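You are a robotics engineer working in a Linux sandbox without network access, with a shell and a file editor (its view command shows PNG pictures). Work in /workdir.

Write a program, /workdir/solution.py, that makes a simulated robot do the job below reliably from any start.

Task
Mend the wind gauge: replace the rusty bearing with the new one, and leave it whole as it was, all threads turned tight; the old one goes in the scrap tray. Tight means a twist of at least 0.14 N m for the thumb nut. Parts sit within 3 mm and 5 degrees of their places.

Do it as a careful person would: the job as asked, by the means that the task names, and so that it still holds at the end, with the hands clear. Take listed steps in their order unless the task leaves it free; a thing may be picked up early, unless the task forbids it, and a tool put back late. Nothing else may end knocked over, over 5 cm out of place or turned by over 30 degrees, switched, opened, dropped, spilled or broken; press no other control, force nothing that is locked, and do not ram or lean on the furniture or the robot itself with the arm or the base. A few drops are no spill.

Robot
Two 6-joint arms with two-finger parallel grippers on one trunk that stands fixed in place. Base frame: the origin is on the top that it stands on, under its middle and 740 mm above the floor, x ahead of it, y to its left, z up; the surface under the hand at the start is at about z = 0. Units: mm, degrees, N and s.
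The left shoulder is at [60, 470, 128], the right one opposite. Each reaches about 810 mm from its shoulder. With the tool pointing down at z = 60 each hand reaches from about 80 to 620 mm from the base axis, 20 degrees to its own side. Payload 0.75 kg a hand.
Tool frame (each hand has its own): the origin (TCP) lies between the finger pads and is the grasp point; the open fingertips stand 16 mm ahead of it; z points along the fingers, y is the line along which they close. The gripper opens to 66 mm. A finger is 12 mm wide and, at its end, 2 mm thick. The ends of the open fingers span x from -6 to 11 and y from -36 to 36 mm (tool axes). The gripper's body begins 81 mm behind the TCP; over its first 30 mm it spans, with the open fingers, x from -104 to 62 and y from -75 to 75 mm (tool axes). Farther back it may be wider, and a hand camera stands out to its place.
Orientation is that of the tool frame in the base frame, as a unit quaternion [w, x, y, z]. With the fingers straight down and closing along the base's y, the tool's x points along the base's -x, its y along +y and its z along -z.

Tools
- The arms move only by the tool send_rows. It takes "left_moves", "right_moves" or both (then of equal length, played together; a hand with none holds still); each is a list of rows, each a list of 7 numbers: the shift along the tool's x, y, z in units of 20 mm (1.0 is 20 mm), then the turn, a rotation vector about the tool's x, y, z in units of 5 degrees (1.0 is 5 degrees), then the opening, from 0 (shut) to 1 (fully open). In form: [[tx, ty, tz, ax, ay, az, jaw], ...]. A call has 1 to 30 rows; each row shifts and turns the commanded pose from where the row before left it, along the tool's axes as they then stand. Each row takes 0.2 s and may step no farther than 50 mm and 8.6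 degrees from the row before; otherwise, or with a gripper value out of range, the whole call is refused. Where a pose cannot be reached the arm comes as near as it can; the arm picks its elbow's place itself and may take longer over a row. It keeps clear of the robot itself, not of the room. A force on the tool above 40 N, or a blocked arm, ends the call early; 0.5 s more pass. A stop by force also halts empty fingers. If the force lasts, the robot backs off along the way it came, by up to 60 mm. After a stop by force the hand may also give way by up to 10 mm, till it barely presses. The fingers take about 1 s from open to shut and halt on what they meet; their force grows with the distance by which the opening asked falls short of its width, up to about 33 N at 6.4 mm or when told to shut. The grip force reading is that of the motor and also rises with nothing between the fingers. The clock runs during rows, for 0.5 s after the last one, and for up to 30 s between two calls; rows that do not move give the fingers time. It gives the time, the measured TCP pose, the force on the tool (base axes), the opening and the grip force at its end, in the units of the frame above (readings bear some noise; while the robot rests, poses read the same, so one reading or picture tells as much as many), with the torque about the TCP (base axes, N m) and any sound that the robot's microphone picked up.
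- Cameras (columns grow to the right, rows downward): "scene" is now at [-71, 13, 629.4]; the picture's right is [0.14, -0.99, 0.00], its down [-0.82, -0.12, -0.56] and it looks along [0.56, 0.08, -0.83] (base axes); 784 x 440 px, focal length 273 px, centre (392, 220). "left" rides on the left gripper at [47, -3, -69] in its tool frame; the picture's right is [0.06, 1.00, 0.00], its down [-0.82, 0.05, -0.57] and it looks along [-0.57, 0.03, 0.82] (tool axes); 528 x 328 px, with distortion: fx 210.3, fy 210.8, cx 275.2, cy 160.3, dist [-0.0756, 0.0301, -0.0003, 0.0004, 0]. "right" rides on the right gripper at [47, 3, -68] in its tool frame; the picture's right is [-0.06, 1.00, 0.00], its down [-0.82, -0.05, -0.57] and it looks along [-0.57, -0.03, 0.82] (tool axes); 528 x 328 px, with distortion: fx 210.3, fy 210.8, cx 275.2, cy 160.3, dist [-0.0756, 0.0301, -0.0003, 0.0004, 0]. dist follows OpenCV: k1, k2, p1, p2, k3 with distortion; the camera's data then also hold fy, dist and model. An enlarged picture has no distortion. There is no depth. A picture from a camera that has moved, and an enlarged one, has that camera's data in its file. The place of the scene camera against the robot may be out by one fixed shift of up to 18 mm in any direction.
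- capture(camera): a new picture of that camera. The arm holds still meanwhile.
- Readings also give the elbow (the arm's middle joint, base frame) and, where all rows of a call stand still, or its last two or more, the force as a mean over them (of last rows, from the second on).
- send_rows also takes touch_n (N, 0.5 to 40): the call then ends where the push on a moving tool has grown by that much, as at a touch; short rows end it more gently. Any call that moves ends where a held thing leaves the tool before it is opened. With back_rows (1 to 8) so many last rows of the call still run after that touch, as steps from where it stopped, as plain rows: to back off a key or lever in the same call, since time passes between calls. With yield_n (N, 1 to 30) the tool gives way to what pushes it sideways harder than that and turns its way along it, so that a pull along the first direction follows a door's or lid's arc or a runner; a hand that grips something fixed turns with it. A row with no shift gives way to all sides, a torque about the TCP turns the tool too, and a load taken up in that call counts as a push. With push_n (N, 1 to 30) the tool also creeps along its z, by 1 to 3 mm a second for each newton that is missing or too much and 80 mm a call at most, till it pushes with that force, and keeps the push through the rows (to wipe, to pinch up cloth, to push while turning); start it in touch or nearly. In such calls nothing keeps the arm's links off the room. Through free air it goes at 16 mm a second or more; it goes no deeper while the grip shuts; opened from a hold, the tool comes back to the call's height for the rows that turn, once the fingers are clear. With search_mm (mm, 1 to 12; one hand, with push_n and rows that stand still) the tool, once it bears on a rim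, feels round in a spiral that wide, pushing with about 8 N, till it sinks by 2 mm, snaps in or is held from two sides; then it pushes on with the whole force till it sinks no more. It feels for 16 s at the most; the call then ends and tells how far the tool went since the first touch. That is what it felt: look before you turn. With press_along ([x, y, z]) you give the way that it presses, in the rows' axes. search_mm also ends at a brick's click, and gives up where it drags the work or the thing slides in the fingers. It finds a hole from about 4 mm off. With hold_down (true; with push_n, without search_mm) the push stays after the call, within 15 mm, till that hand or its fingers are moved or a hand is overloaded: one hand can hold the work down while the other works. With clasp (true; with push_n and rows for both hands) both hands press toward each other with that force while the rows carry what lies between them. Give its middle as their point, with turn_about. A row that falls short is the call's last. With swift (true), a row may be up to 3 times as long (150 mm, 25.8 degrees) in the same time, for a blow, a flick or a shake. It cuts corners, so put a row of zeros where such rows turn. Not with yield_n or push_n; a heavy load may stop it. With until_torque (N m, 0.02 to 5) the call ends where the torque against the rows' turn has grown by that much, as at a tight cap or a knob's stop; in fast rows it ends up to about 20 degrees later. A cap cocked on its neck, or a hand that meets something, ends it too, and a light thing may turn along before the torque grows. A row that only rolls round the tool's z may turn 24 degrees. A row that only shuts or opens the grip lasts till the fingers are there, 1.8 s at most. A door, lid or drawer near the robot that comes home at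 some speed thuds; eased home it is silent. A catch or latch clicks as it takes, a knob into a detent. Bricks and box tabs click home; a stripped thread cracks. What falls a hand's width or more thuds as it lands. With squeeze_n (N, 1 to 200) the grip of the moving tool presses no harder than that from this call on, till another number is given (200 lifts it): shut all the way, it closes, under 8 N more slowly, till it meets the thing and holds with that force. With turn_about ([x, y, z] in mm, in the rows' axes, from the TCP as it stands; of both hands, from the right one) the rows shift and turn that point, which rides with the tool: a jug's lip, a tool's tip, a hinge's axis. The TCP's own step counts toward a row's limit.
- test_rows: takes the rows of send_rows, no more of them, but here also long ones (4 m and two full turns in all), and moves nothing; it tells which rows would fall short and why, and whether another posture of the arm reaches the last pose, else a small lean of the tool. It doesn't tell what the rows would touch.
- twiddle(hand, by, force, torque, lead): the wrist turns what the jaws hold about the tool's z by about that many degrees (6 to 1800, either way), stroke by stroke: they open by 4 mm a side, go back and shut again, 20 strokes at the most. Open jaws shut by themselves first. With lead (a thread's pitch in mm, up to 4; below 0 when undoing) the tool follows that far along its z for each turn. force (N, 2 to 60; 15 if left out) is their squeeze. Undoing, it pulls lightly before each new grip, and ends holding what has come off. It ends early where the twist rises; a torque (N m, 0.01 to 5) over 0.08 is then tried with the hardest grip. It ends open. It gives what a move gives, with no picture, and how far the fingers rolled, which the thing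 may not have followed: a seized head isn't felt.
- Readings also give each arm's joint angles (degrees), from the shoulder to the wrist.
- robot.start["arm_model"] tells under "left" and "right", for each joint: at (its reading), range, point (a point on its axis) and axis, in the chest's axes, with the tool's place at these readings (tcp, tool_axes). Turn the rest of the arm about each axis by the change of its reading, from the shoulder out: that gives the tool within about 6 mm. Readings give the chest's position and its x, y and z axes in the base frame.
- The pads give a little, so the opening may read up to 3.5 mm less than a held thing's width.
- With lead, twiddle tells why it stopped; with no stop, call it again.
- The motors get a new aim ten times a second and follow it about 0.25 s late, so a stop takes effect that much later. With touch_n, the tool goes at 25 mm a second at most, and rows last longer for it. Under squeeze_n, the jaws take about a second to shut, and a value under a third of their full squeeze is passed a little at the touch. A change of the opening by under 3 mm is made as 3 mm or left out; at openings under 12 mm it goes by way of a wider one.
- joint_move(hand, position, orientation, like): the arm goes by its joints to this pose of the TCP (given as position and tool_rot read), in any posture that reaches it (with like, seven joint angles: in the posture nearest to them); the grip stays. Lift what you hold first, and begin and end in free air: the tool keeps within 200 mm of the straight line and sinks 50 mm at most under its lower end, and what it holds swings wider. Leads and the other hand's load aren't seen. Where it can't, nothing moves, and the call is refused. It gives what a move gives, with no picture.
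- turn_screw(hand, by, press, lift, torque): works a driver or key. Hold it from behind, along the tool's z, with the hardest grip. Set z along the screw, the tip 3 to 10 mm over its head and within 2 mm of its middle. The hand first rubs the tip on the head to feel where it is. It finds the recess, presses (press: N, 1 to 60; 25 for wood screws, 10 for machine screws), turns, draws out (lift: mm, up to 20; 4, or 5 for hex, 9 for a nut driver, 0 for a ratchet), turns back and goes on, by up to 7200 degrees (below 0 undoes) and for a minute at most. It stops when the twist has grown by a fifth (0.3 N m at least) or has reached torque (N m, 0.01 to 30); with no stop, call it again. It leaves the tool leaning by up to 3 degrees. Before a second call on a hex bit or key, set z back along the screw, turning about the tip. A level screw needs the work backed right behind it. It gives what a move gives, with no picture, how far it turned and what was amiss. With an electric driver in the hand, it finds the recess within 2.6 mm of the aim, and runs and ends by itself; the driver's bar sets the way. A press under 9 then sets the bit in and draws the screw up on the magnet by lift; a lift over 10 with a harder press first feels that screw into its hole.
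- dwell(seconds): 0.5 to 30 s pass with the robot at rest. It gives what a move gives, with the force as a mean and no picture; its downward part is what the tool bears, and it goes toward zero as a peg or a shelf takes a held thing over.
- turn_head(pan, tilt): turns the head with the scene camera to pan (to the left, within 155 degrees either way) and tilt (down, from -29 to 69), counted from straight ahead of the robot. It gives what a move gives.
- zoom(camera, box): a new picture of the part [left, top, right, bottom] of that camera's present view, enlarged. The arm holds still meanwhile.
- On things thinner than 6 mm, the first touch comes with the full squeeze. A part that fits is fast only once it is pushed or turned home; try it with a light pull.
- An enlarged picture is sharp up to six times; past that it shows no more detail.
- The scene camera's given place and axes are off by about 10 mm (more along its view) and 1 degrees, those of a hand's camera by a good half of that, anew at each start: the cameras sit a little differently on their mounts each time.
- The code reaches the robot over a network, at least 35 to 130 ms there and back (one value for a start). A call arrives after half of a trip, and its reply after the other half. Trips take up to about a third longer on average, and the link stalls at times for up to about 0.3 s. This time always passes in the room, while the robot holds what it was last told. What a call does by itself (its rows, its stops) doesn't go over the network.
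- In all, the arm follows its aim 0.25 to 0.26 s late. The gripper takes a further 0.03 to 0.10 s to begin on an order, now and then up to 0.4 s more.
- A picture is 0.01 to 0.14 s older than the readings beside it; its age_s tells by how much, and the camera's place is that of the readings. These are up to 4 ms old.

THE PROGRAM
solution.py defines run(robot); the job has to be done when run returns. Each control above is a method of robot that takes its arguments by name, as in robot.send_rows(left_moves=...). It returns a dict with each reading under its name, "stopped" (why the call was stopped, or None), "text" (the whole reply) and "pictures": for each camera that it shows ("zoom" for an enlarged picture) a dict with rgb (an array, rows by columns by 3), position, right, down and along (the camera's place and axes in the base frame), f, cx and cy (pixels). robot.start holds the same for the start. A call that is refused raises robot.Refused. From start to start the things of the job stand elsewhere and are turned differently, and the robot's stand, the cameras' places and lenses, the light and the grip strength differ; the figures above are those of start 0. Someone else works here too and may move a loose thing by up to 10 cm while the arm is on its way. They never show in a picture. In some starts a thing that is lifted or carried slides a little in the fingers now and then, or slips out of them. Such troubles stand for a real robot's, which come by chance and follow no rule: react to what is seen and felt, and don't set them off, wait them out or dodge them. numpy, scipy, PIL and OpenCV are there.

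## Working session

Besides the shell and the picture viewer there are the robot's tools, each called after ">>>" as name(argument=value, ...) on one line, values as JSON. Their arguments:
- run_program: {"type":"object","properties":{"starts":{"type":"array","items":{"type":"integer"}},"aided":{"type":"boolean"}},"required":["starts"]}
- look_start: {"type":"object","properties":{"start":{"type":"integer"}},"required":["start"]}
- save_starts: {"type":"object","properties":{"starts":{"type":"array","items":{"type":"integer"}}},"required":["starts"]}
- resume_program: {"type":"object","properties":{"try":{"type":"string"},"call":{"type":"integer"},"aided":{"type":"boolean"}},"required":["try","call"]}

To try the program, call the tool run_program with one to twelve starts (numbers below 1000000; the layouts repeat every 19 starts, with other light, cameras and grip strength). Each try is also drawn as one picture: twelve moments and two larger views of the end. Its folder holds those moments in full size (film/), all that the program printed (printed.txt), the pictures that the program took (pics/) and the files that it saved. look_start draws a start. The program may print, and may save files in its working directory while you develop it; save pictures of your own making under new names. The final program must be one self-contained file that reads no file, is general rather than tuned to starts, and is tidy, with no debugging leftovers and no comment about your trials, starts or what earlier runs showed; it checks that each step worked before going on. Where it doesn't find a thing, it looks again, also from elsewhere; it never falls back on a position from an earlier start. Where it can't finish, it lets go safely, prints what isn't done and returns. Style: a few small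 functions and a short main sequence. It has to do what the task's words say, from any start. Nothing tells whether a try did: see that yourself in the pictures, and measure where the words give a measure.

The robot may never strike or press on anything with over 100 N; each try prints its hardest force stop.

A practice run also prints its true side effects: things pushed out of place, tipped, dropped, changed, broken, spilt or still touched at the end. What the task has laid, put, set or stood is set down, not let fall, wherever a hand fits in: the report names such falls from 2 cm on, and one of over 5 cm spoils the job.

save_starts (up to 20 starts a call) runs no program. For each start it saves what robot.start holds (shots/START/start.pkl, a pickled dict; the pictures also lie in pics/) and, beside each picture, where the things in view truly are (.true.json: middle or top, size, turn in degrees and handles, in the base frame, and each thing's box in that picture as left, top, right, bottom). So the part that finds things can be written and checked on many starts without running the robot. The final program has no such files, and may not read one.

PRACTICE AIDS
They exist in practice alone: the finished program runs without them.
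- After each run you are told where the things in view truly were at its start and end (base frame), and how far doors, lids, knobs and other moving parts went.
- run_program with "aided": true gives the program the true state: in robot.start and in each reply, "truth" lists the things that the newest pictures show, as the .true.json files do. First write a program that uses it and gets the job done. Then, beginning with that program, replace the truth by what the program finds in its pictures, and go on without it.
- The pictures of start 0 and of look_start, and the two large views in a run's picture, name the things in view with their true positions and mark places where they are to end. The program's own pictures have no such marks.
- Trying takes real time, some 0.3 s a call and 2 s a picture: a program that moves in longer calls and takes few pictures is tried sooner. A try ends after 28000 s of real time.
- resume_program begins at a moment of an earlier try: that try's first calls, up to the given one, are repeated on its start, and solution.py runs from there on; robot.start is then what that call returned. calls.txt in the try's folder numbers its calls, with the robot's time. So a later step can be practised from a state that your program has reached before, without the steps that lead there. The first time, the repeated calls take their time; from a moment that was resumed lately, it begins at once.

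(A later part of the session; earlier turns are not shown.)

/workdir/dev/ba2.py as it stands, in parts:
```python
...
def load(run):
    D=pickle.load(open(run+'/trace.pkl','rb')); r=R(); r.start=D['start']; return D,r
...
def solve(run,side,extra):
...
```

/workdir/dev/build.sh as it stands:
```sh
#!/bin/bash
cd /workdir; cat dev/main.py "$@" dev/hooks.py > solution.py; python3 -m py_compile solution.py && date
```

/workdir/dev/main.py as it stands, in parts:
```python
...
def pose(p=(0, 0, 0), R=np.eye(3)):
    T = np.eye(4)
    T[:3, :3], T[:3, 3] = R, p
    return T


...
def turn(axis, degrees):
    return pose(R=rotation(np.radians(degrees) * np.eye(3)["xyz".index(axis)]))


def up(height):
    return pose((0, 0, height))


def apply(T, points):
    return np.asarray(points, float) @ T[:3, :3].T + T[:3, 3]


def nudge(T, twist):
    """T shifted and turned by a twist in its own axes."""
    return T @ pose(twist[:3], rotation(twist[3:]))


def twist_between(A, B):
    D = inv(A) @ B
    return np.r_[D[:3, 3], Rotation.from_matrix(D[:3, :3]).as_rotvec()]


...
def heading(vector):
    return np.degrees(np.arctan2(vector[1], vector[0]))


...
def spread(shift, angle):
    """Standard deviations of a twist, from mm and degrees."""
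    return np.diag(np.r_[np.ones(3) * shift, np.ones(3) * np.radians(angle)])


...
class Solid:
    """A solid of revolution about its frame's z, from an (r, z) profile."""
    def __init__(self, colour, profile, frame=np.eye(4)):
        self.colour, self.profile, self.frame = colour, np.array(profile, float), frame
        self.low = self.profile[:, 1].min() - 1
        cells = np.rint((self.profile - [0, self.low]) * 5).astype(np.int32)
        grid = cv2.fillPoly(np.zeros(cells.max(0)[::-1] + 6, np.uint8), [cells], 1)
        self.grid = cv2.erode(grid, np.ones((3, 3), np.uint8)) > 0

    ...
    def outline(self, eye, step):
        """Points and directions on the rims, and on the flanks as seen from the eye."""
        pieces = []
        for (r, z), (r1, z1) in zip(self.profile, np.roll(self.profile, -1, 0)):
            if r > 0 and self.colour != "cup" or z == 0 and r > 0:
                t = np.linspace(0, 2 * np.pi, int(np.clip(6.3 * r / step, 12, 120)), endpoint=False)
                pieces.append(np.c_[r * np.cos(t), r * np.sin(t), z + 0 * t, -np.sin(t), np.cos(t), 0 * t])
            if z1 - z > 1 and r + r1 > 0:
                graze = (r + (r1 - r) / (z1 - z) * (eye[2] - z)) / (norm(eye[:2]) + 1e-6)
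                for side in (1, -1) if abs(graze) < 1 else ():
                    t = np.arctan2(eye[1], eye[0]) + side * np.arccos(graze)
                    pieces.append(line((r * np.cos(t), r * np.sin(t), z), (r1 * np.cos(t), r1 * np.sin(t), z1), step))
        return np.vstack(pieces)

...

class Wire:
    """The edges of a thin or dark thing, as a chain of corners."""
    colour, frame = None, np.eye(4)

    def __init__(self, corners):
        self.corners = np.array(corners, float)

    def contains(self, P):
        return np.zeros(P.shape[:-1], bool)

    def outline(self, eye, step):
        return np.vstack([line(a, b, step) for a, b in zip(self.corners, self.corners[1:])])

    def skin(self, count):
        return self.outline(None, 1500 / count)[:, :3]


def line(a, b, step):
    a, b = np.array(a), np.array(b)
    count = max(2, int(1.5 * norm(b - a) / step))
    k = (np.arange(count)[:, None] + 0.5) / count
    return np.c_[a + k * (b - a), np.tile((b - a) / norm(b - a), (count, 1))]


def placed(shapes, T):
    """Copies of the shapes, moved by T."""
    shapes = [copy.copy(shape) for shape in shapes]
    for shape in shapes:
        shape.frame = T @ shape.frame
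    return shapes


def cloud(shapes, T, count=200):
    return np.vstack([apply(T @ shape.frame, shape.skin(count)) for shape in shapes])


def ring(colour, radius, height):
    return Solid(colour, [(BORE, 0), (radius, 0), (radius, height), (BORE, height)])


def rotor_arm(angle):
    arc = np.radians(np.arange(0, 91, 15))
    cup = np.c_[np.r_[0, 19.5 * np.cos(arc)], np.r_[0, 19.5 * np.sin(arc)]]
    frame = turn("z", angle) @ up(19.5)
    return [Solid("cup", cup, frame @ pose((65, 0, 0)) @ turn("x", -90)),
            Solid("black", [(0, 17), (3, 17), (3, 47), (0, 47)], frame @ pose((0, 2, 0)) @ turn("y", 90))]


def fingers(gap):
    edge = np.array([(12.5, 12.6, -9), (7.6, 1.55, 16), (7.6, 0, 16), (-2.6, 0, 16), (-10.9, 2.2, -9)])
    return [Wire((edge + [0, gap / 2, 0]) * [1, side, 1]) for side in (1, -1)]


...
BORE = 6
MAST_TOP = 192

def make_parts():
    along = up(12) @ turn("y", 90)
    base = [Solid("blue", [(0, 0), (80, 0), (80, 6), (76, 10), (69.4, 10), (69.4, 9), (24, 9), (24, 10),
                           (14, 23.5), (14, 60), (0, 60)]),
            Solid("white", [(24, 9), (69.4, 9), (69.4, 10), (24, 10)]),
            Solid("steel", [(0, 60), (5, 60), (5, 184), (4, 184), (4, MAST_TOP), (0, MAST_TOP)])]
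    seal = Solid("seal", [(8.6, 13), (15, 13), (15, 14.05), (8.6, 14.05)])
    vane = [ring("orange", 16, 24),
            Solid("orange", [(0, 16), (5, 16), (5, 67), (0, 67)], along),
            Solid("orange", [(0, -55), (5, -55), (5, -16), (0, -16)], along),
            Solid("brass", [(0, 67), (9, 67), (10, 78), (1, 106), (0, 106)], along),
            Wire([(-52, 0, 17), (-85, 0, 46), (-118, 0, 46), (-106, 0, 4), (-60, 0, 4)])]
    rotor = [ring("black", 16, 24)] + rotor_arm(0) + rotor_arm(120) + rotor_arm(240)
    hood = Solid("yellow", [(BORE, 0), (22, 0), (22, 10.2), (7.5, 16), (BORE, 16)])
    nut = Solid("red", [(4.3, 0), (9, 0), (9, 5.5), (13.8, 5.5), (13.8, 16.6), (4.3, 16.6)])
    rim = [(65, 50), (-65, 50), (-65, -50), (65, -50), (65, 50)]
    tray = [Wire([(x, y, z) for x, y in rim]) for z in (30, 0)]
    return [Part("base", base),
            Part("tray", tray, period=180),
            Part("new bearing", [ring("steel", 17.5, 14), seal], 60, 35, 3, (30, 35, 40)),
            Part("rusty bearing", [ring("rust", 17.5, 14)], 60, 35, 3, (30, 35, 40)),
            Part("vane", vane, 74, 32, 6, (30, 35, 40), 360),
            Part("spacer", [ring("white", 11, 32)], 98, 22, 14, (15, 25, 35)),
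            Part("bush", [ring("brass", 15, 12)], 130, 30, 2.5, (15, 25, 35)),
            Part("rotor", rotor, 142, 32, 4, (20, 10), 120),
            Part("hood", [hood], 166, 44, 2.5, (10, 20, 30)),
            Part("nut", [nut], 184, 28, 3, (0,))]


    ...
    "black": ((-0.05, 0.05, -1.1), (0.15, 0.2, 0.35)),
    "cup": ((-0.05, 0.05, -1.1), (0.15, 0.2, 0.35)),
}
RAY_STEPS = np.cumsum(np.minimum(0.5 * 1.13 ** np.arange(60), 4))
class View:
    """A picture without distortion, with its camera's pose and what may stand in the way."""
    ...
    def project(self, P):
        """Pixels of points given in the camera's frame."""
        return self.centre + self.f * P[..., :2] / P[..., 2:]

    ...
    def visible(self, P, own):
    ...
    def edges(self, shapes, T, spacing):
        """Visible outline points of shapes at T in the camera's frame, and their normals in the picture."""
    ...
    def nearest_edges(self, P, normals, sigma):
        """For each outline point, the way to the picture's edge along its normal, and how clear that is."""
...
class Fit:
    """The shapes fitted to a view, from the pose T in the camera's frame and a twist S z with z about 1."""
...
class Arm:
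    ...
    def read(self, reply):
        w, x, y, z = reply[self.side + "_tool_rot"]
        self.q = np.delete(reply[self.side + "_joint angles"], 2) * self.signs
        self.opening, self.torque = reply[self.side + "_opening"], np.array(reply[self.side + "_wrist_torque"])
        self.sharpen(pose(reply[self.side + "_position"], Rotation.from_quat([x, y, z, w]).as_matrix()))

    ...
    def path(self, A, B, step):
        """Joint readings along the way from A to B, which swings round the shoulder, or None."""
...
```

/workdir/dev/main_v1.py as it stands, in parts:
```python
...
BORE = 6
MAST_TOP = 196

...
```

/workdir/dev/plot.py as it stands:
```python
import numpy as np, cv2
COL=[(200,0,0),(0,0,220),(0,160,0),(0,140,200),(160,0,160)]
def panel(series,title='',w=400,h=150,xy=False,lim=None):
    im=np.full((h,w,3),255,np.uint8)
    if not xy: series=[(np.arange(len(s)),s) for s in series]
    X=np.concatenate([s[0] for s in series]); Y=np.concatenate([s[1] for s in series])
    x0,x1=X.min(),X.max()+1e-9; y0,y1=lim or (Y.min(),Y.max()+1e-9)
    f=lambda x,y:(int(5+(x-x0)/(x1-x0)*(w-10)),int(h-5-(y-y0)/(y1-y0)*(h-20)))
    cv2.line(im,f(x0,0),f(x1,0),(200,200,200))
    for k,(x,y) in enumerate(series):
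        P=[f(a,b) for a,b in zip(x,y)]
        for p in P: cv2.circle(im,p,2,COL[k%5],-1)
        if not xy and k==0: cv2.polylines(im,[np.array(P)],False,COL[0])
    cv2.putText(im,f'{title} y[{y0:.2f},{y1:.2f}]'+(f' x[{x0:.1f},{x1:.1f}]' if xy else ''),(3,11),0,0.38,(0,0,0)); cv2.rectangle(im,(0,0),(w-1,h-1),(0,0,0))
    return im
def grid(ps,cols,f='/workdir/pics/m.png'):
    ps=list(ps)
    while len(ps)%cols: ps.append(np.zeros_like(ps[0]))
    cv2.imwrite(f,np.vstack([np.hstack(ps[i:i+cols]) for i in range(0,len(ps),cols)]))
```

View /workdir/pics/m.png

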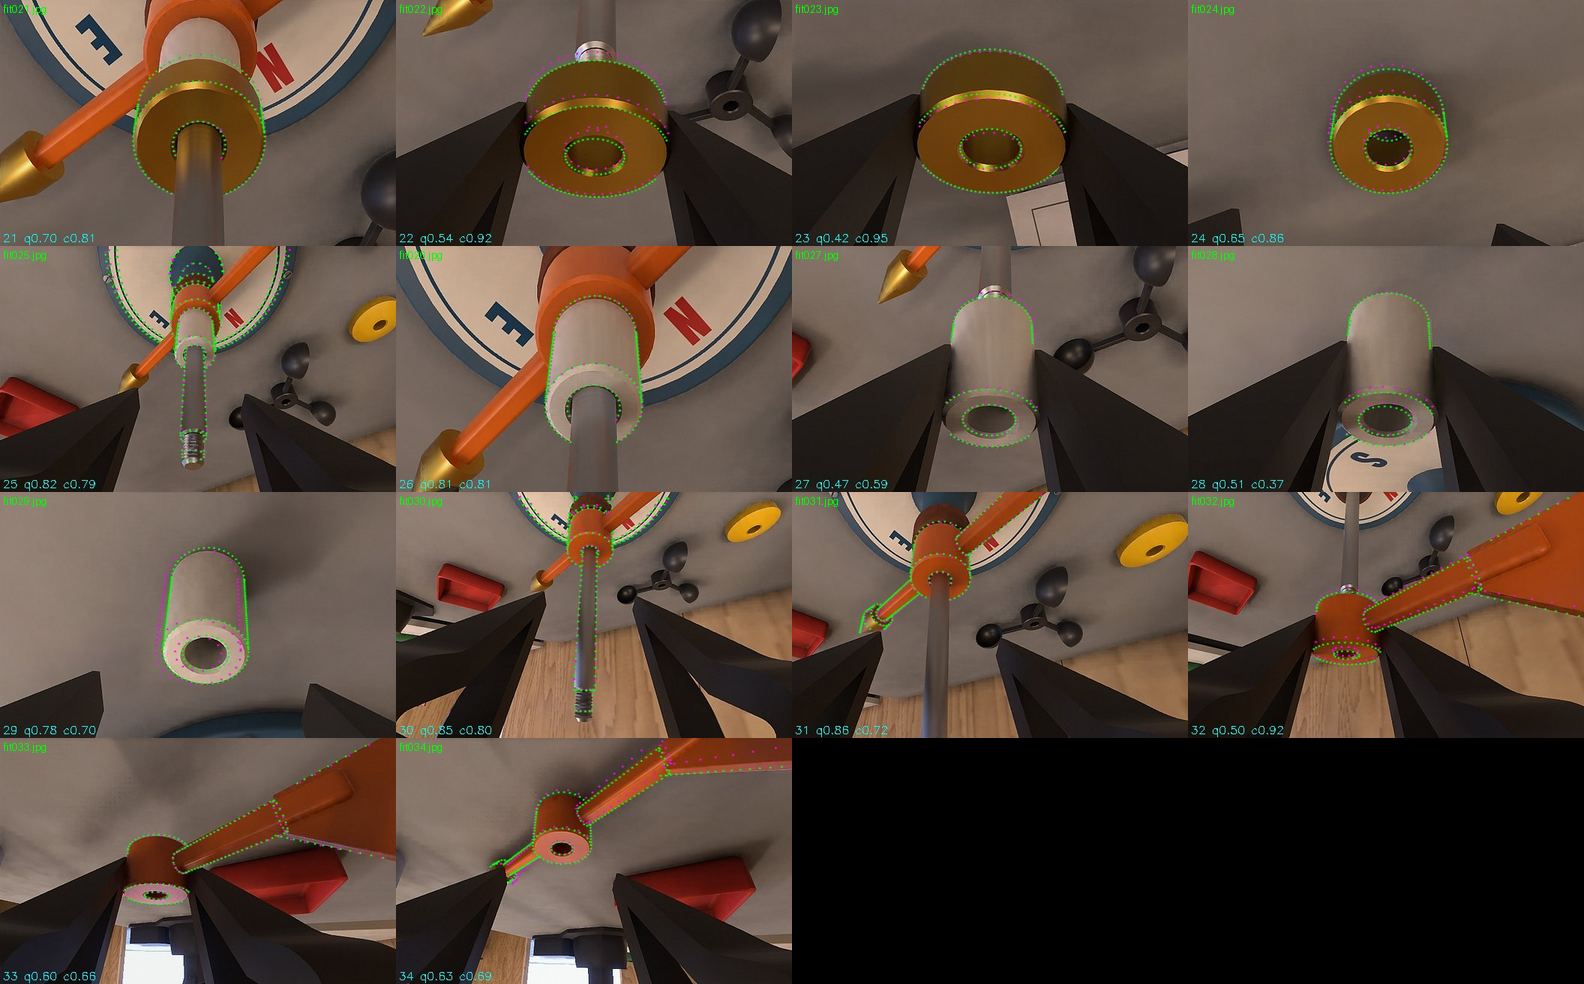

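```bash
cd /workdir; cat > dev/tools.py <<'E'
import sys,pickle,os; sys.path.insert(0,'/workdir/dev')
import main
from main import *
np.set_printoptions(precision=2,suppress=True,linewidth=200)
def tw(A,B):
    x=twist_between(A,B); return np.r_[x[:3],np.degrees(x[3:])]
def mkview(F,blockers=()):
    rgb=cv2.imdecode(F['png'],1)
    return View(dict(rgb=rgb,f=F['f'],cx=F['centre'][0]+.5,cy=F['centre'][1]+.5),F['camera'],blockers,F['tool'],F['gap'])
def fits(run): return pickle.load(open(f'/workdir/runs/{run}/trace.pkl','rb'))['fits']
def refine(v,shapes,T,S):
    s=main.search; main.search=lambda v,sh,T,S:np.zeros(S.shape[1])
    try: return Fit(v,shapes,T,S)
    finally: main.search=s
def crop(v,shapes,T,pts=None,size=(520,400),gain=1.0,draw=True,pad=10):
    u=v.project(apply(T,pts) if pts is not None else cloud(shapes,T)); u=np.clip(u,0,v.size); lo,hi=u.min(0)-pad,u.max(0)+pad
    k=min(size[0]/(hi-lo)[0],size[1]/(hi-lo)[1]); c=(lo+hi)/2; M=np.array([[k,0,size[0]/2-k*c[0]],[0,k,size[1]/2-k*c[1]]])
    im=cv2.warpAffine(np.clip(255*(v.rgb[:,:,::-1]/255.)**(1/gain),0,255).astype(np.uint8),M,size,flags=cv2.INTER_CUBIC)
    if draw:
        P,_=v.edges(shapes,T,8/k*1.0)
        for p in v.project(P)@M[:,:2].T+M[:,2]: cv2.circle(im,tuple(int(x) for x in np.rint(p*8)),7,(0,255,0),-1,cv2.LINE_AA,3)
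    return im
def rectify(v,T,xr,zr,k=14,gain=1.):
    "picture on the upright plane through T's z axis that faces the camera"
    eye=inv(T)[:3,3]; a=np.array([-eye[1],eye[0],0])/norm(eye[:2])
    x,z=np.meshgrid(np.arange(*xr,1/k),np.arange(zr[1],zr[0],-1/k))
    im=cv2.remap(v.rgb[:,:,::-1].copy(),v.project(apply(T,x[...,None]*a+z[...,None]*[0,0,1])).astype(np.float32),None,cv2.INTER_CUBIC)
    im=(255*(im/255.)**(1/gain)).astype(np.uint8)
    for zz in range(int(zr[0]),int(zr[1]),2): y=int((zr[1]-zz)*k); cv2.line(im,(0,y),(12,y),(0,255,0)); cv2.putText(im,str(zz),(14,y+4),0,0.35,(0,255,0))
    for xx in range(int(xr[0]),int(xr[1])): y=int((xx-xr[0])*k); cv2.line(im,(y,0),(y,12 if xx%5==0 else 5),(0,255,0))
    return im
E
cat > dev/t1.py <<'E'
from tools import *
from plot import grid
F=fits('011_start4'); ims=[]
for k,z0 in ((11,166),(15,0),(25,0),(30,0)):
    v=mkview(F[k]); ims.append(rectify(v,F[k]['pose']@up(-z0),(-13,13),(174,204)))
grid(ims,4)
E
python3 dev/t1.py && echo ok
```

```text
ok
```

View /workdir/pics/m.png

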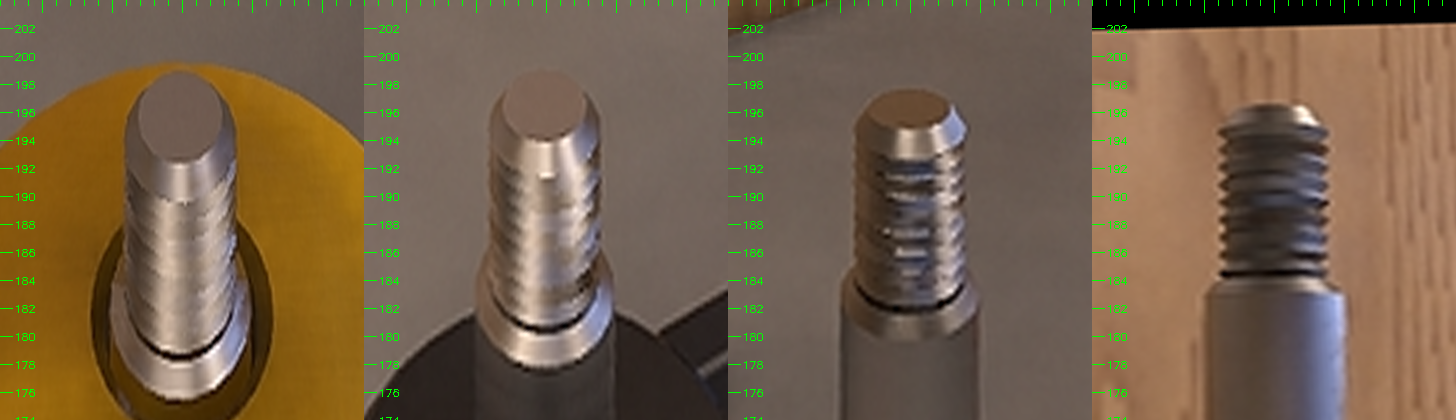

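```bash
cd /workdir; cat > dev/t2.py <<'E'
from tools import *
from plot import grid
P={p.name:p for p in make_parts()}
F=fits('007_start4'); ims=[]
r=P['rotor']
for k in (1,3,8,14,20,30):
    v=mkview(F[k]); ims.append(crop(v,r.shapes,F[k]['pose']@up(142),gain=1.8))
grid(ims,3)
E
python3 dev/t2.py && echo ok
```

```text
ok
```

View /workdir/pics/m.png

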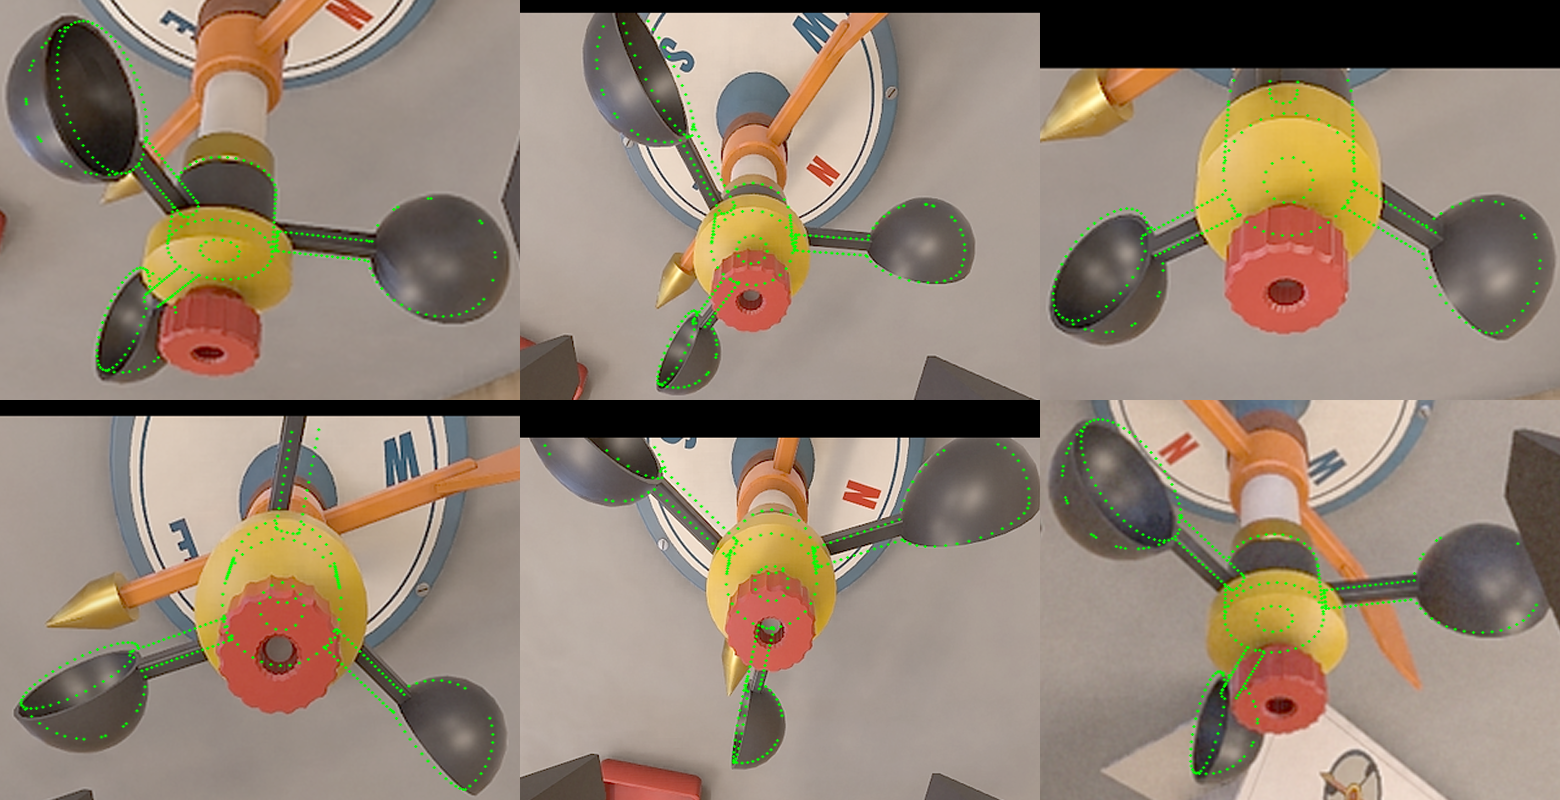

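```bash
cd /workdir; python3 - <<'E'
s=open('dev/main.py').read()
def rep(a,b):
    global s
    assert s.count(a)>=1,a
    s=s.replace(a,b)
rep('''            if r > 0 and self.colour != "cup" or z == 0 and r > 0:
                t = np.linspace(0, 2 * np.pi, int(np.clip(6.3 * r / step, 12, 120)), endpoint=False)
                pieces.append(np.c_[r * np.cos(t), r * np.sin(t), z + 0 * t, -np.sin(t), np.cos(t), 0 * t])
''','''            if r > 0:
                pieces.append(circle(up(z), r, step))
''')
rep('''class Wire:''','''class Cup(Solid):
    """A half ball, open toward its frame's -z."""

    def __init__(self, colour, radius, frame):
        arc = np.radians(np.arange(0, 91, 10))
        super().__init__(colour, np.vstack([(0, 0), radius * np.c_[np.cos(arc), np.sin(arc)]]), frame)
        self.radius = radius

    def outline(self, eye, step):
        sine = min(self.radius / norm(eye), 1)
        toward = turn("z", heading(eye)) @ turn("y", heading((eye[2], norm(eye[:2]))))
        dome = circle(toward @ up(self.radius * sine), self.radius * np.sqrt(1 - sine ** 2), step)
        return np.vstack([circle(np.eye(4), self.radius, step), dome[dome[:, 2] > 0]])


class Wire:''')
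rep('''def placed(shapes, T):''','''def circle(T, radius, step):
    t = np.linspace(0, 2 * np.pi, int(np.clip(6.3 * radius / step, 12, 120)), endpoint=False)
    return np.c_[apply(T, radius * np.c_[np.cos(t), np.sin(t), 0 * t]), np.c_[-np.sin(t), np.cos(t)] @ T[:3, :2].T]


def placed(shapes, T):''')
rep('''    "cup": ((-0.05, 0.05, -1.1), (0.15, 0.2, 0.35)),
''','')
a=s.index('def rotor_arm'); b=s.index('def fingers')
s=s[:a]+'''def rotor_arm(angle):
    frame = turn("z", angle) @ up(19.5)
    return [Cup("black", 19.5, frame @ pose((66, 2.5, 0)) @ turn("x", -90)),
            Solid("black", [(0, 17), (3, 17), (3, 47), (0, 47)], frame @ pose((0, 4.5, 0)) @ turn("y", 90))]


'''+s[b:]
rep('MAST_TOP = 192','MAST_TOP = 196')
rep('[(0, 60), (5, 60), (5, 184), (4, 184), (4, MAST_TOP), (0, MAST_TOP)]','[(0, 60), (5, 60), (5, 183), (3.9, 184.1), (3.9, 194.8), (2.8, MAST_TOP), (0, MAST_TOP)]')
open('dev/main.py','w').write(s)
E
cat > dev/geo.py <<'E'
from tools import *
from plot import grid
from scipy.optimize import least_squares
def optimise(build,x0,views,S=None,names=None,iters=5):
    "views: list of (view,T); S: per-picture pose freedom"
    x=np.array(x0,float); Ts=[T for v,T in views]; n=len(x); m=0 if S is None else S.shape[1]
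    for it,sig in enumerate([3,2,1.5,1,1,1][:iters+1]):
        A=[];b=[];W=[]
        for i,(v,_) in enumerate(views):
            T=Ts[i]
            def pts(x):
                out=[]
                for k,sh in enumerate(build(x)):
                    Fm=T@sh.frame; o=sh.outline(inv(Fm)[:3,3],4*norm(Fm[:3,3])/v.f); out.append(np.c_[apply(Fm,o[:,:3]),o[:,3:]@Fm[:3,:3].T])
                return np.vstack(out)
            O=pts(x); vis=v.visible(O[:,:3],[(s,T) for s in build(x)]); P=O[vis,:3]
            if len(P)<10: continue
            t=v.project(P+.01*O[vis,3:])-v.project(P); N=t[:,::-1]*[1,-1]/norm(t,axis=1,keepdims=True)
            miss,clear=v.nearest_edges(P,N,sig); J=np.zeros((len(P),n+m*len(views)))
            for j in range(n):
                for d in (1e-4,-1e-4,1e-6):
                    O2=pts(x+np.eye(n)[j]*d)
                    if len(O2)==len(O): J[:,j]=((v.project(O2[vis,:3])-v.project(P))*N).sum(1)/d; break
            for j in range(m): J[:,n+m*i+j]=((v.project(apply(nudge(T,S[:,j]*1e-4)@inv(T),P))-v.project(P))*N).sum(1)/1e-4
            A.append(J);b.append(miss);W.append(clear*min(1,100/len(P)))
        A=np.vstack(A);b=np.concatenate(b);W=np.concatenate(W); d=np.zeros(A.shape[1])
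        for _ in range(6):
            w=W/(1+(2*(b-A@d)/sig)**2)**2/(.5*sig)**2
            H=(A.T*w)@A+np.diag(np.r_[np.ones(n)*.3,np.ones(m*len(views))]); d=np.linalg.solve(H,(A.T*w)@b)
        x=x+d[:n]
        if m: Ts=[nudge(T,S@d[n+m*i:n+m*i+m]) for i,T in enumerate(Ts)]
    print('x',x,'\nsd',np.sqrt(np.diag(inv(H)))[:n],'q',np.average(np.abs(b-A@d)<1.2,weights=W))
    return x,Ts
def gauge_views(run,n=99,own=None):
    Pp=make_parts(); rings=Pp[0].shapes[:2]+[s for p in Pp[3:] for s in placed(p.shapes[:1],up(p.seat))]; out=[]
    for F in fits(run):
        if F['name']=='None': continue
        v=mkview(F,[(p.shapes[1:],up(p.seat)) for p in Pp[3:]]); v.camera=inv(F['pose'])
        f=refine(v,rings,F['pose'],spread(2,.5)*[1,1,1,1,1,0.01]); v.camera=inv(f.pose); v.blockers=[(p.shapes,up(p.seat)) for p in Pp[3:] if p.name!=own]; out.append((v,f.pose))
        if len(out)>=n: break
    return out
def bar(col,x0,x1,y,z,w,h):
    return [Wire([(x0,y+a*w,z+b*h),(x1,y+a*w,z+b*h)]) for a in (1,-1) for b in (1,-1)]
if __name__=='__main__':
    def rotor(x):
        r,cx,cy,cz,ar,ay,az=x; out=[ring('black',16,24)]
        for a in (0,120,240):
            fr=turn('z',a); out+=[Cup('black',r,fr@pose((cx,cy,cz))@turn('x',-90)),Solid('black',[(0,17),(ar,17),(ar,45),(0,45)],fr@pose((0,ay,az))@turn('y',90))]
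        return out
    V=[(v,T@up(142)) for v,T in gauge_views('007_start4',30,'rotor')]
    x,Ts=optimise(rotor,[19.5,66,2.5,19.5,3.3,4.5,19.5],V,spread(.3,.2))
    grid([crop(V[k][0],rotor(x),Ts[k],gain=1.8) for k in (0,1,6,12,18,27)],3)
E
cd dev; python3 geo.py && echo ok
```

```text
x [20.88 66.7   2.09 20.24  3.58  5.07 18.72] 
sd [0.01 0.03 0.04 0.05 0.02 0.03 0.06] q 0.910079833851278
ok
```

View /workdir/pics/m.png

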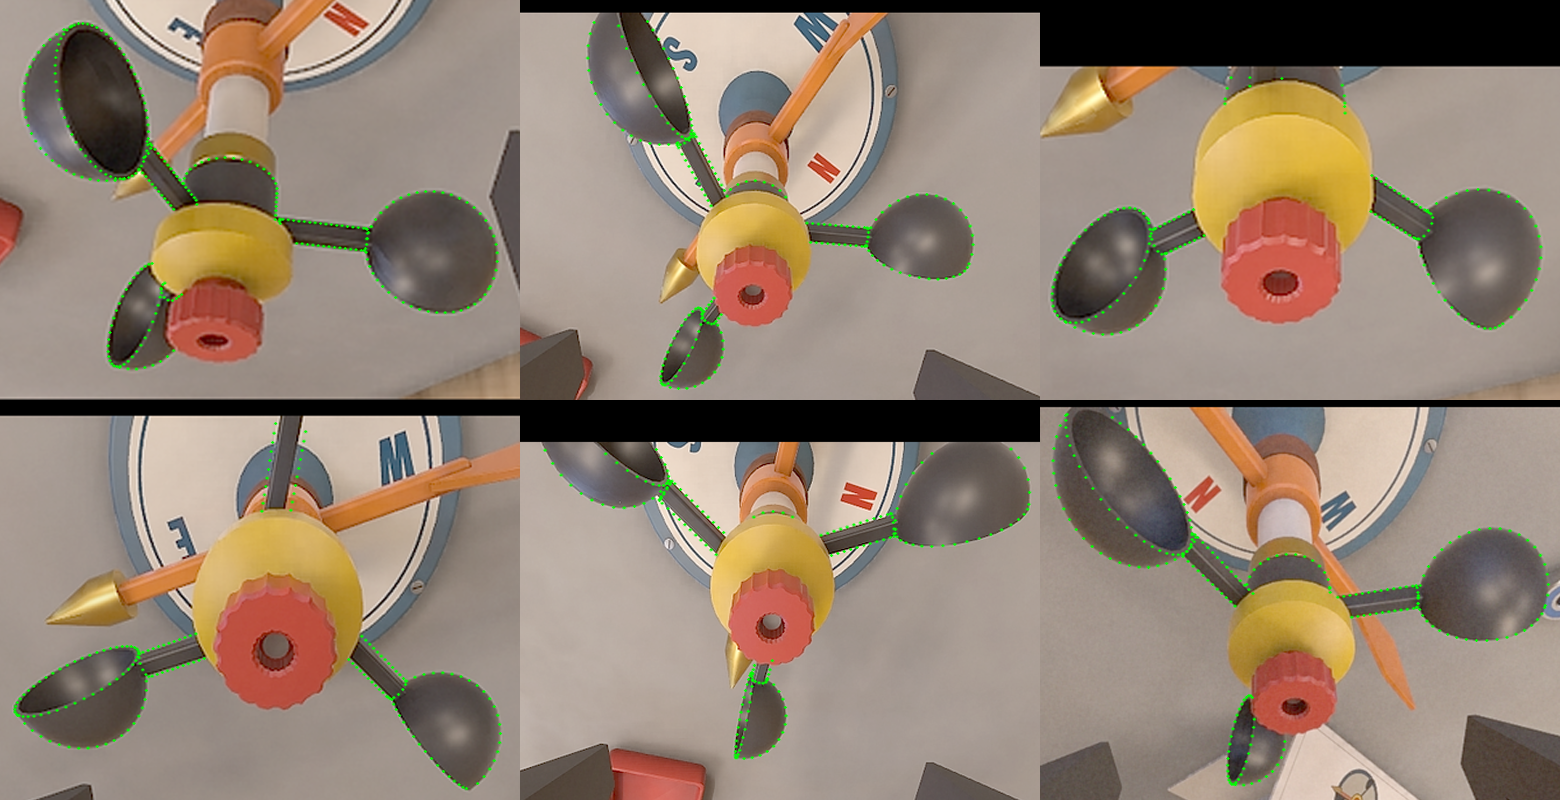

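```bash
cd /workdir; python3 - <<'E'
s=open('dev/main.py').read()
def rep(a,b):
    global s
    assert s.count(a)>=1,a
    s=s.replace(a,b)
a=s.index('        self.low = self.profile[:, 1].min() - 1'); b=s.index('    def outline(self, eye, step):\n        """Points and dir')
s=s[:a]+'''        self.low = self.profile.min(0) - 1
        cells = np.rint((self.profile - self.low) * 5).astype(np.int32)
        grid = cv2.fillPoly(np.zeros(cells.max(0)[::-1] + 6, np.uint8), [cells], 1)
        self.grid = cv2.erode(grid, np.ones((3, 3), np.uint8)) > 0

    def in_profile(self, across, z):
        rows, columns = (np.rint((v - low) * 5).astype(int) for v, low in zip((z, across), self.low[::-1]))
        return self.grid[np.clip(rows, 0, len(self.grid) - 1), np.clip(columns, 0, self.grid.shape[1] - 1)]

    def contains(self, P):
        return self.in_profile(np.hypot(P[..., 0], P[..., 1]), P[..., 2])

'''+s[b:]
rep('''class Wire:''','''class Slab(Solid):
    """A flat piece: an (x, z) profile with a thickness along y."""

    def __init__(self, colour, profile, thickness, frame=np.eye(4)):
        super().__init__(colour, profile, frame)
        self.half = thickness / 2

    def contains(self, P):
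        return self.in_profile(P[..., 0], P[..., 2]) & (np.abs(P[..., 1]) < self.half - 0.2)

    def outline(self, eye, step):
        corners = [*self.profile, self.profile[0]]
        return np.vstack([Wire([(x, y, z) for x, z in corners]).outline(eye, step) for y in (-self.half, self.half)])

    def skin(self, count):
        rng = np.random.default_rng(0)
        x, z = rng.uniform(self.profile.min(0), self.profile.max(0), (5 * count, 2)).T
        return np.c_[x, rng.choice([-self.half, self.half], 5 * count), z][self.in_profile(x, z)][:count]


class Wire:''')
rep('''def rotor_arm(angle):''','''def bar(colour, start, end, bottom, top, thickness, frame=np.eye(4)):
    return Slab(colour, [(start, bottom), (end, bottom), (end, top), (start, top)], thickness, frame)


def rotor_arm(angle):''')
open('dev/main.py','w').write(s)
E
cat > dev/t3.py <<'E'
from geo import *
def rotor(x):
    r,cx,cy,cz,t,ay,z0,z1=x; out=[ring('black',16,24)]
    for a in (0,120,240):
        fr=turn('z',a); out+=[Cup('black',r,fr@pose((cx,cy,cz))@turn('x',-90)),bar('black',15,47,z0,z1,t,fr@pose((0,ay,0)))]
    return out
V=[(v,T@up(142)) for v,T in gauge_views('007_start4',44,'rotor')]
x,Ts=optimise(rotor,[20.9,66.7,2.1,20.2,4,5,15,23],V,spread(.3,.2))
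ims=[crop(V[k][0],rotor(x),Ts[k],gain=1.8) for k in (6,12)]
def vane(x):
    t,z0,z1,n0,nr,n1,nr1,n2,ft,ax,az,bx,bz,cx,dx,dz,ex=x; al=up(12)@turn('y',90)
    return [ring('orange',16,24),bar('orange',15,n0,z0,z1,t),bar('orange',-70,-15,z0,z1,t),Solid('brass',[(0,n0),(nr,n0),(nr1,n1),(.5,n2),(0,n2)],al),
       Slab('orange',[(ax,az),(bx,bz),(cx,bz),(dx,dz),(ex,dz)],ft)]
V=[(v,T@up(74)) for v,T in gauge_views('007_start4',44,'vane')]
x,Ts=optimise(vane,[8,8,16,70,8,80,9.5,106,4,-52,17,-85,46,-118,-106,4,-60],V,spread(.3,.2))
ims+=[crop(V[k][0],vane(x),Ts[k],gain=1.3) for k in (12,24,27,33)]
grid(ims,3)
E
cd dev; python3 t3.py && echo ok
```

```text
Traceback (most recent call last):
  File "/workdir/dev/t3.py", line 8, in <module>
    x,Ts=optimise(rotor,[20.9,66.7,2.1,20.2,4,5,15,23],V,spread(.3,.2))
         ~~~~~~~~^^^^^^^^^^^^^^^^^^^^^^^^^^^^^^^^^^^^^^^^^^^^^^^^^^^^^^
  File "/workdir/dev/geo.py", line 16, in optimise
    O=pts(x); vis=v.visible(O[:,:3],[(s,T) for s in build(x)]); P=O[vis,:3]
  File "/workdir/dev/geo.py", line 13, in pts
    for k,sh in enumerate(build(x)):
                          ~~~~~^^^
  File "/workdir/dev/t3.py", line 5, in rotor
    fr=turn('z',a); out+=[Cup('black',r,fr@pose((cx,cy,cz))@turn('x',-90)),bar('black',15,47,z0,z1,t,fr@pose((0,ay,0)))]
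                                                                           ~~~^^^^^^^^^^^^^^^^^^^^^^^^^^^^^^^^^^^^^^^^^
  File "/workdir/dev/geo.py", line 43, in bar
    return [Wire([(x0,y+a*w,z+b*h),(x1,y+a*w,z+b*h)]) for a in (1,-1) for b in (1,-1)]
            ~~~~^^^^^^^^^^^^^^^^^^^^^^^^^^^^^^^^^^^^^
  File "/workdir/dev/main.py", line 155, in __init__
    self.corners = np.array(corners, float)
                   ~~~~~~~~^^^^^^^^^^^^^^^^
ValueError: setting an array element with a sequence. The requested array has an inhomogeneous shape after 2 dimensions. The detected shape was (2, 3) + inhomogeneous part.
```

View /workdir/pics/m.png

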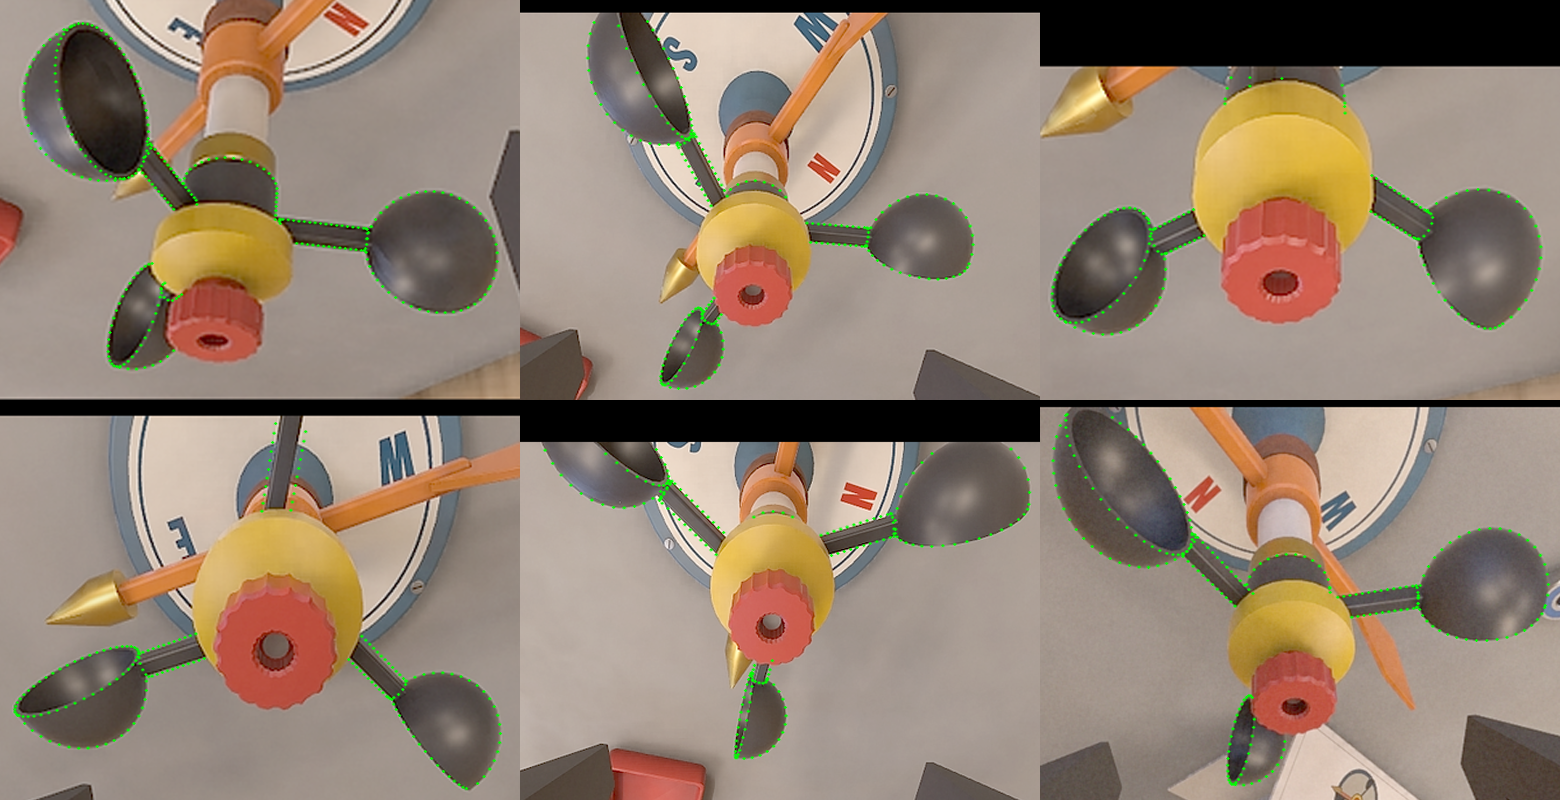

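```bash
cd /workdir/dev; python3 - <<'E'
s=open('geo.py').read(); s=s[:s.index('def bar(')]; open('geo.py','w').write(s)
E
python3 t3.py && echo ok
```

```text
x [20.86 66.68  2.29 20.19  3.89  5.19 15.09 22.35] 
sd [0.01 0.02 0.03 0.04 0.02 0.02 0.05 0.04] q 0.9447352301758397
x [   7.29    6.13   14.96   68.33    8.76   79.72    9.01  105.31    2.78  -52.59   14.93  -85.5    45.81 -117.57 -103.94    3.    -59.81] 
sd [0.03 0.13 0.1  0.07 0.08 0.12 0.06 0.15 0.04 1.33 1.26 0.22 0.16 0.2  0.2  0.21 1.83] q 0.8218584571280163
ok
```

View /workdir/pics/m.png

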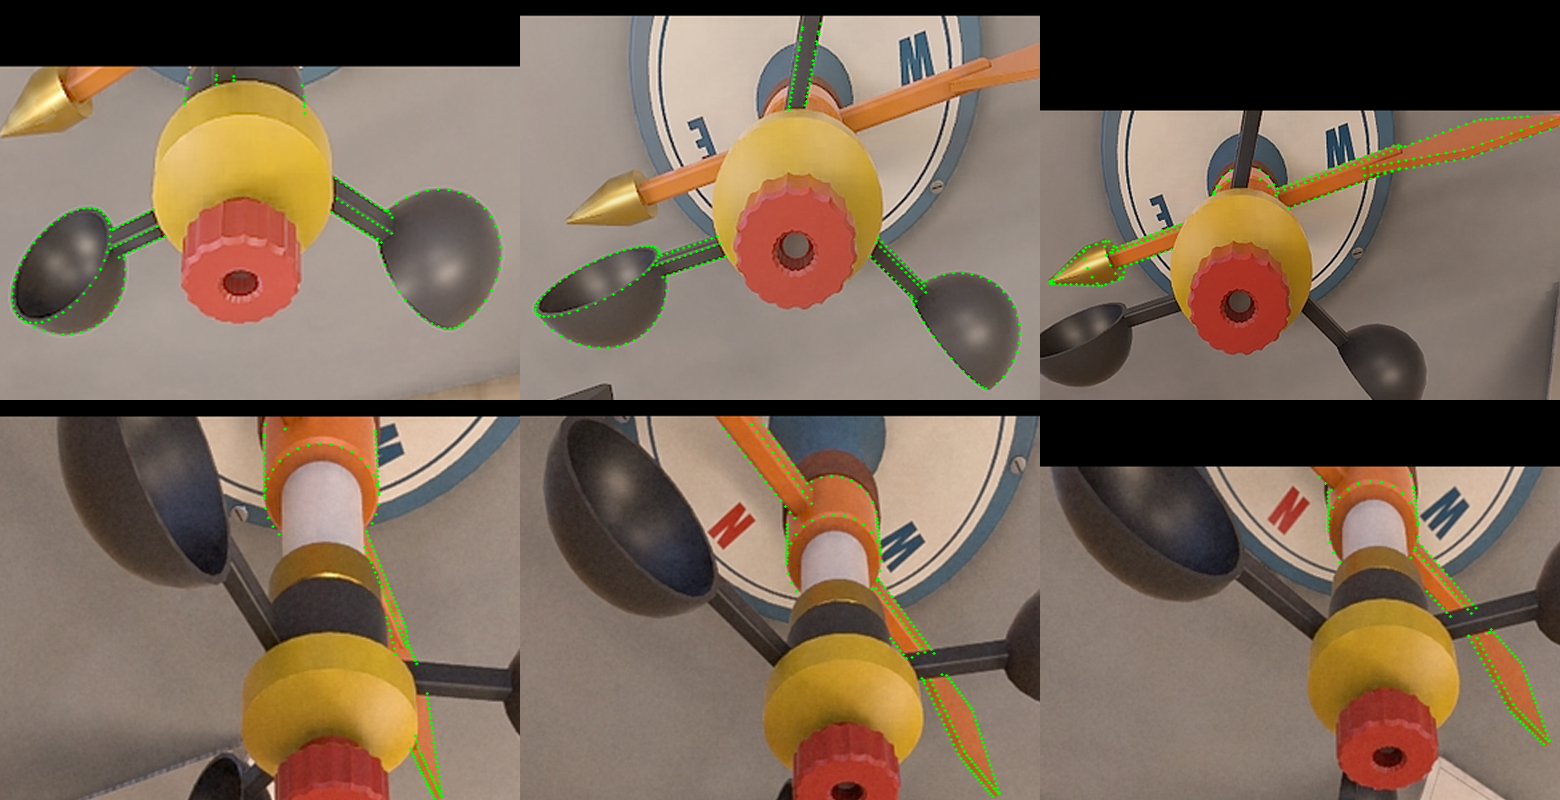

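```bash
cd /workdir/dev; cat > t4.py <<'E'
from geo import *
F=fits('011_start4'); ims=[]
def vs(ks,bl=()):
    out=[]
    for k in ks:
        v=mkview(F[k]); v.camera=inv(F[k]['pose'])
        if k in (11,16,21,26,31): v.blockers=[([Solid(None,[(0,-50),(5.3,-50),(5.3,130),(0,130)])],np.eye(4))] if k>12 else [([Solid(None,[(0,-50),(5.2,-50),(5.2,18),(4.2,18),(4.2,30),(0,30)])],np.eye(4))]
        out.append((v,F[k]['pose']))
    return out
S=spread(1,1)[:,:5]
def run(build,x0,ks,show,gain=1.2):
    V=vs(ks); x,Ts=optimise(build,x0,V,S)
    for i in show: ims.append(crop(V[i][0],build(x)[:1],Ts[i],size=(390,330),gain=gain))
def rg(col,R,H): return lambda x:[Solid(col,[(x[0],0),(R-x[2],0),(R,x[2]),(R,H-x[1]),(R-x[1],H),(x[0]+x[3],H),(x[0],H-x[3])])]
run(rg('brass',15,12),[6,.9,.9,.8],(21,22,23,24),(1,3))
run(rg('white',11,32),[6,.9,.9,.8],(26,27,28,29),(2,3))
run(rg('orange',16,24),[6,.9,.9,.8],(31,32,33,34),(2,3))
run(rg('black',16,24),[6,.9,.9,.8],(16,17,18,19),(2,3),2)
run(lambda x:[Solid('yellow',[(x[0],0),(22,0),(22,x[1]),(x[2],16),(x[0],16)])],[6,10.2,7.5],(11,12,13,14),(2,3))
run(lambda x:[Solid('red',[(x[0],0),(9,0),(9,x[1]),(x[2],x[1]),(x[2],x[3]),(x[0],x[3])])],[4.3,5.5,13.8,16.6],(6,7,8,9),(2,3),1.5)
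grid(ims,4)
def rotor(x):
    t,ay,z0,z1,an=x; out=[ring('black',16,24)]
    for a in (0,120,240):
        fr=turn('z',a); out+=[Cup('black',20.9,fr@pose((66.7,2.3,20.2))@turn('x',-90)),bar('black',15,47,z0,z1,t,fr@turn('z',an)@pose((0,ay,0)))]
    return out
V=[(v,T@up(142)) for v,T in gauge_views('007_start4',44,'rotor')]
x,Ts=optimise(rotor,[3.9,3,15.1,22.3,4],V,spread(.3,.2))
E
python3 t4.py && echo ok
```

```text
x [5.45 1.02 0.99 1.01] 
sd [0.02 0.01 0.04 0.02] q 0.938882330437154
x [5.42 1.02 1.19 1.02] 
sd [0.02 0.01 0.09 0.02] q 0.9849716486203283
x [5.33 1.01 0.81 1.03] 
sd [0.05 0.03 0.09 0.04] q 0.9753624362741066
x [5.38 1.01 0.42 1.01] 
sd [0.04 0.03 0.1  0.05] q 0.9638935698713804
x [6.46 9.99 6.46] 
sd [0.02 0.03 0.02] q 0.9633650378241172
x [ 4.27  6.1  13.99 16.27] 
sd [0.02 0.23 0.07 0.2 ] q 0.6493019511955789
x [ 4.85  5.6  15.76 21.58 -0.68] 
sd [0.02 0.04 0.03 0.03 0.07] q 0.9360940305006253
ok
```

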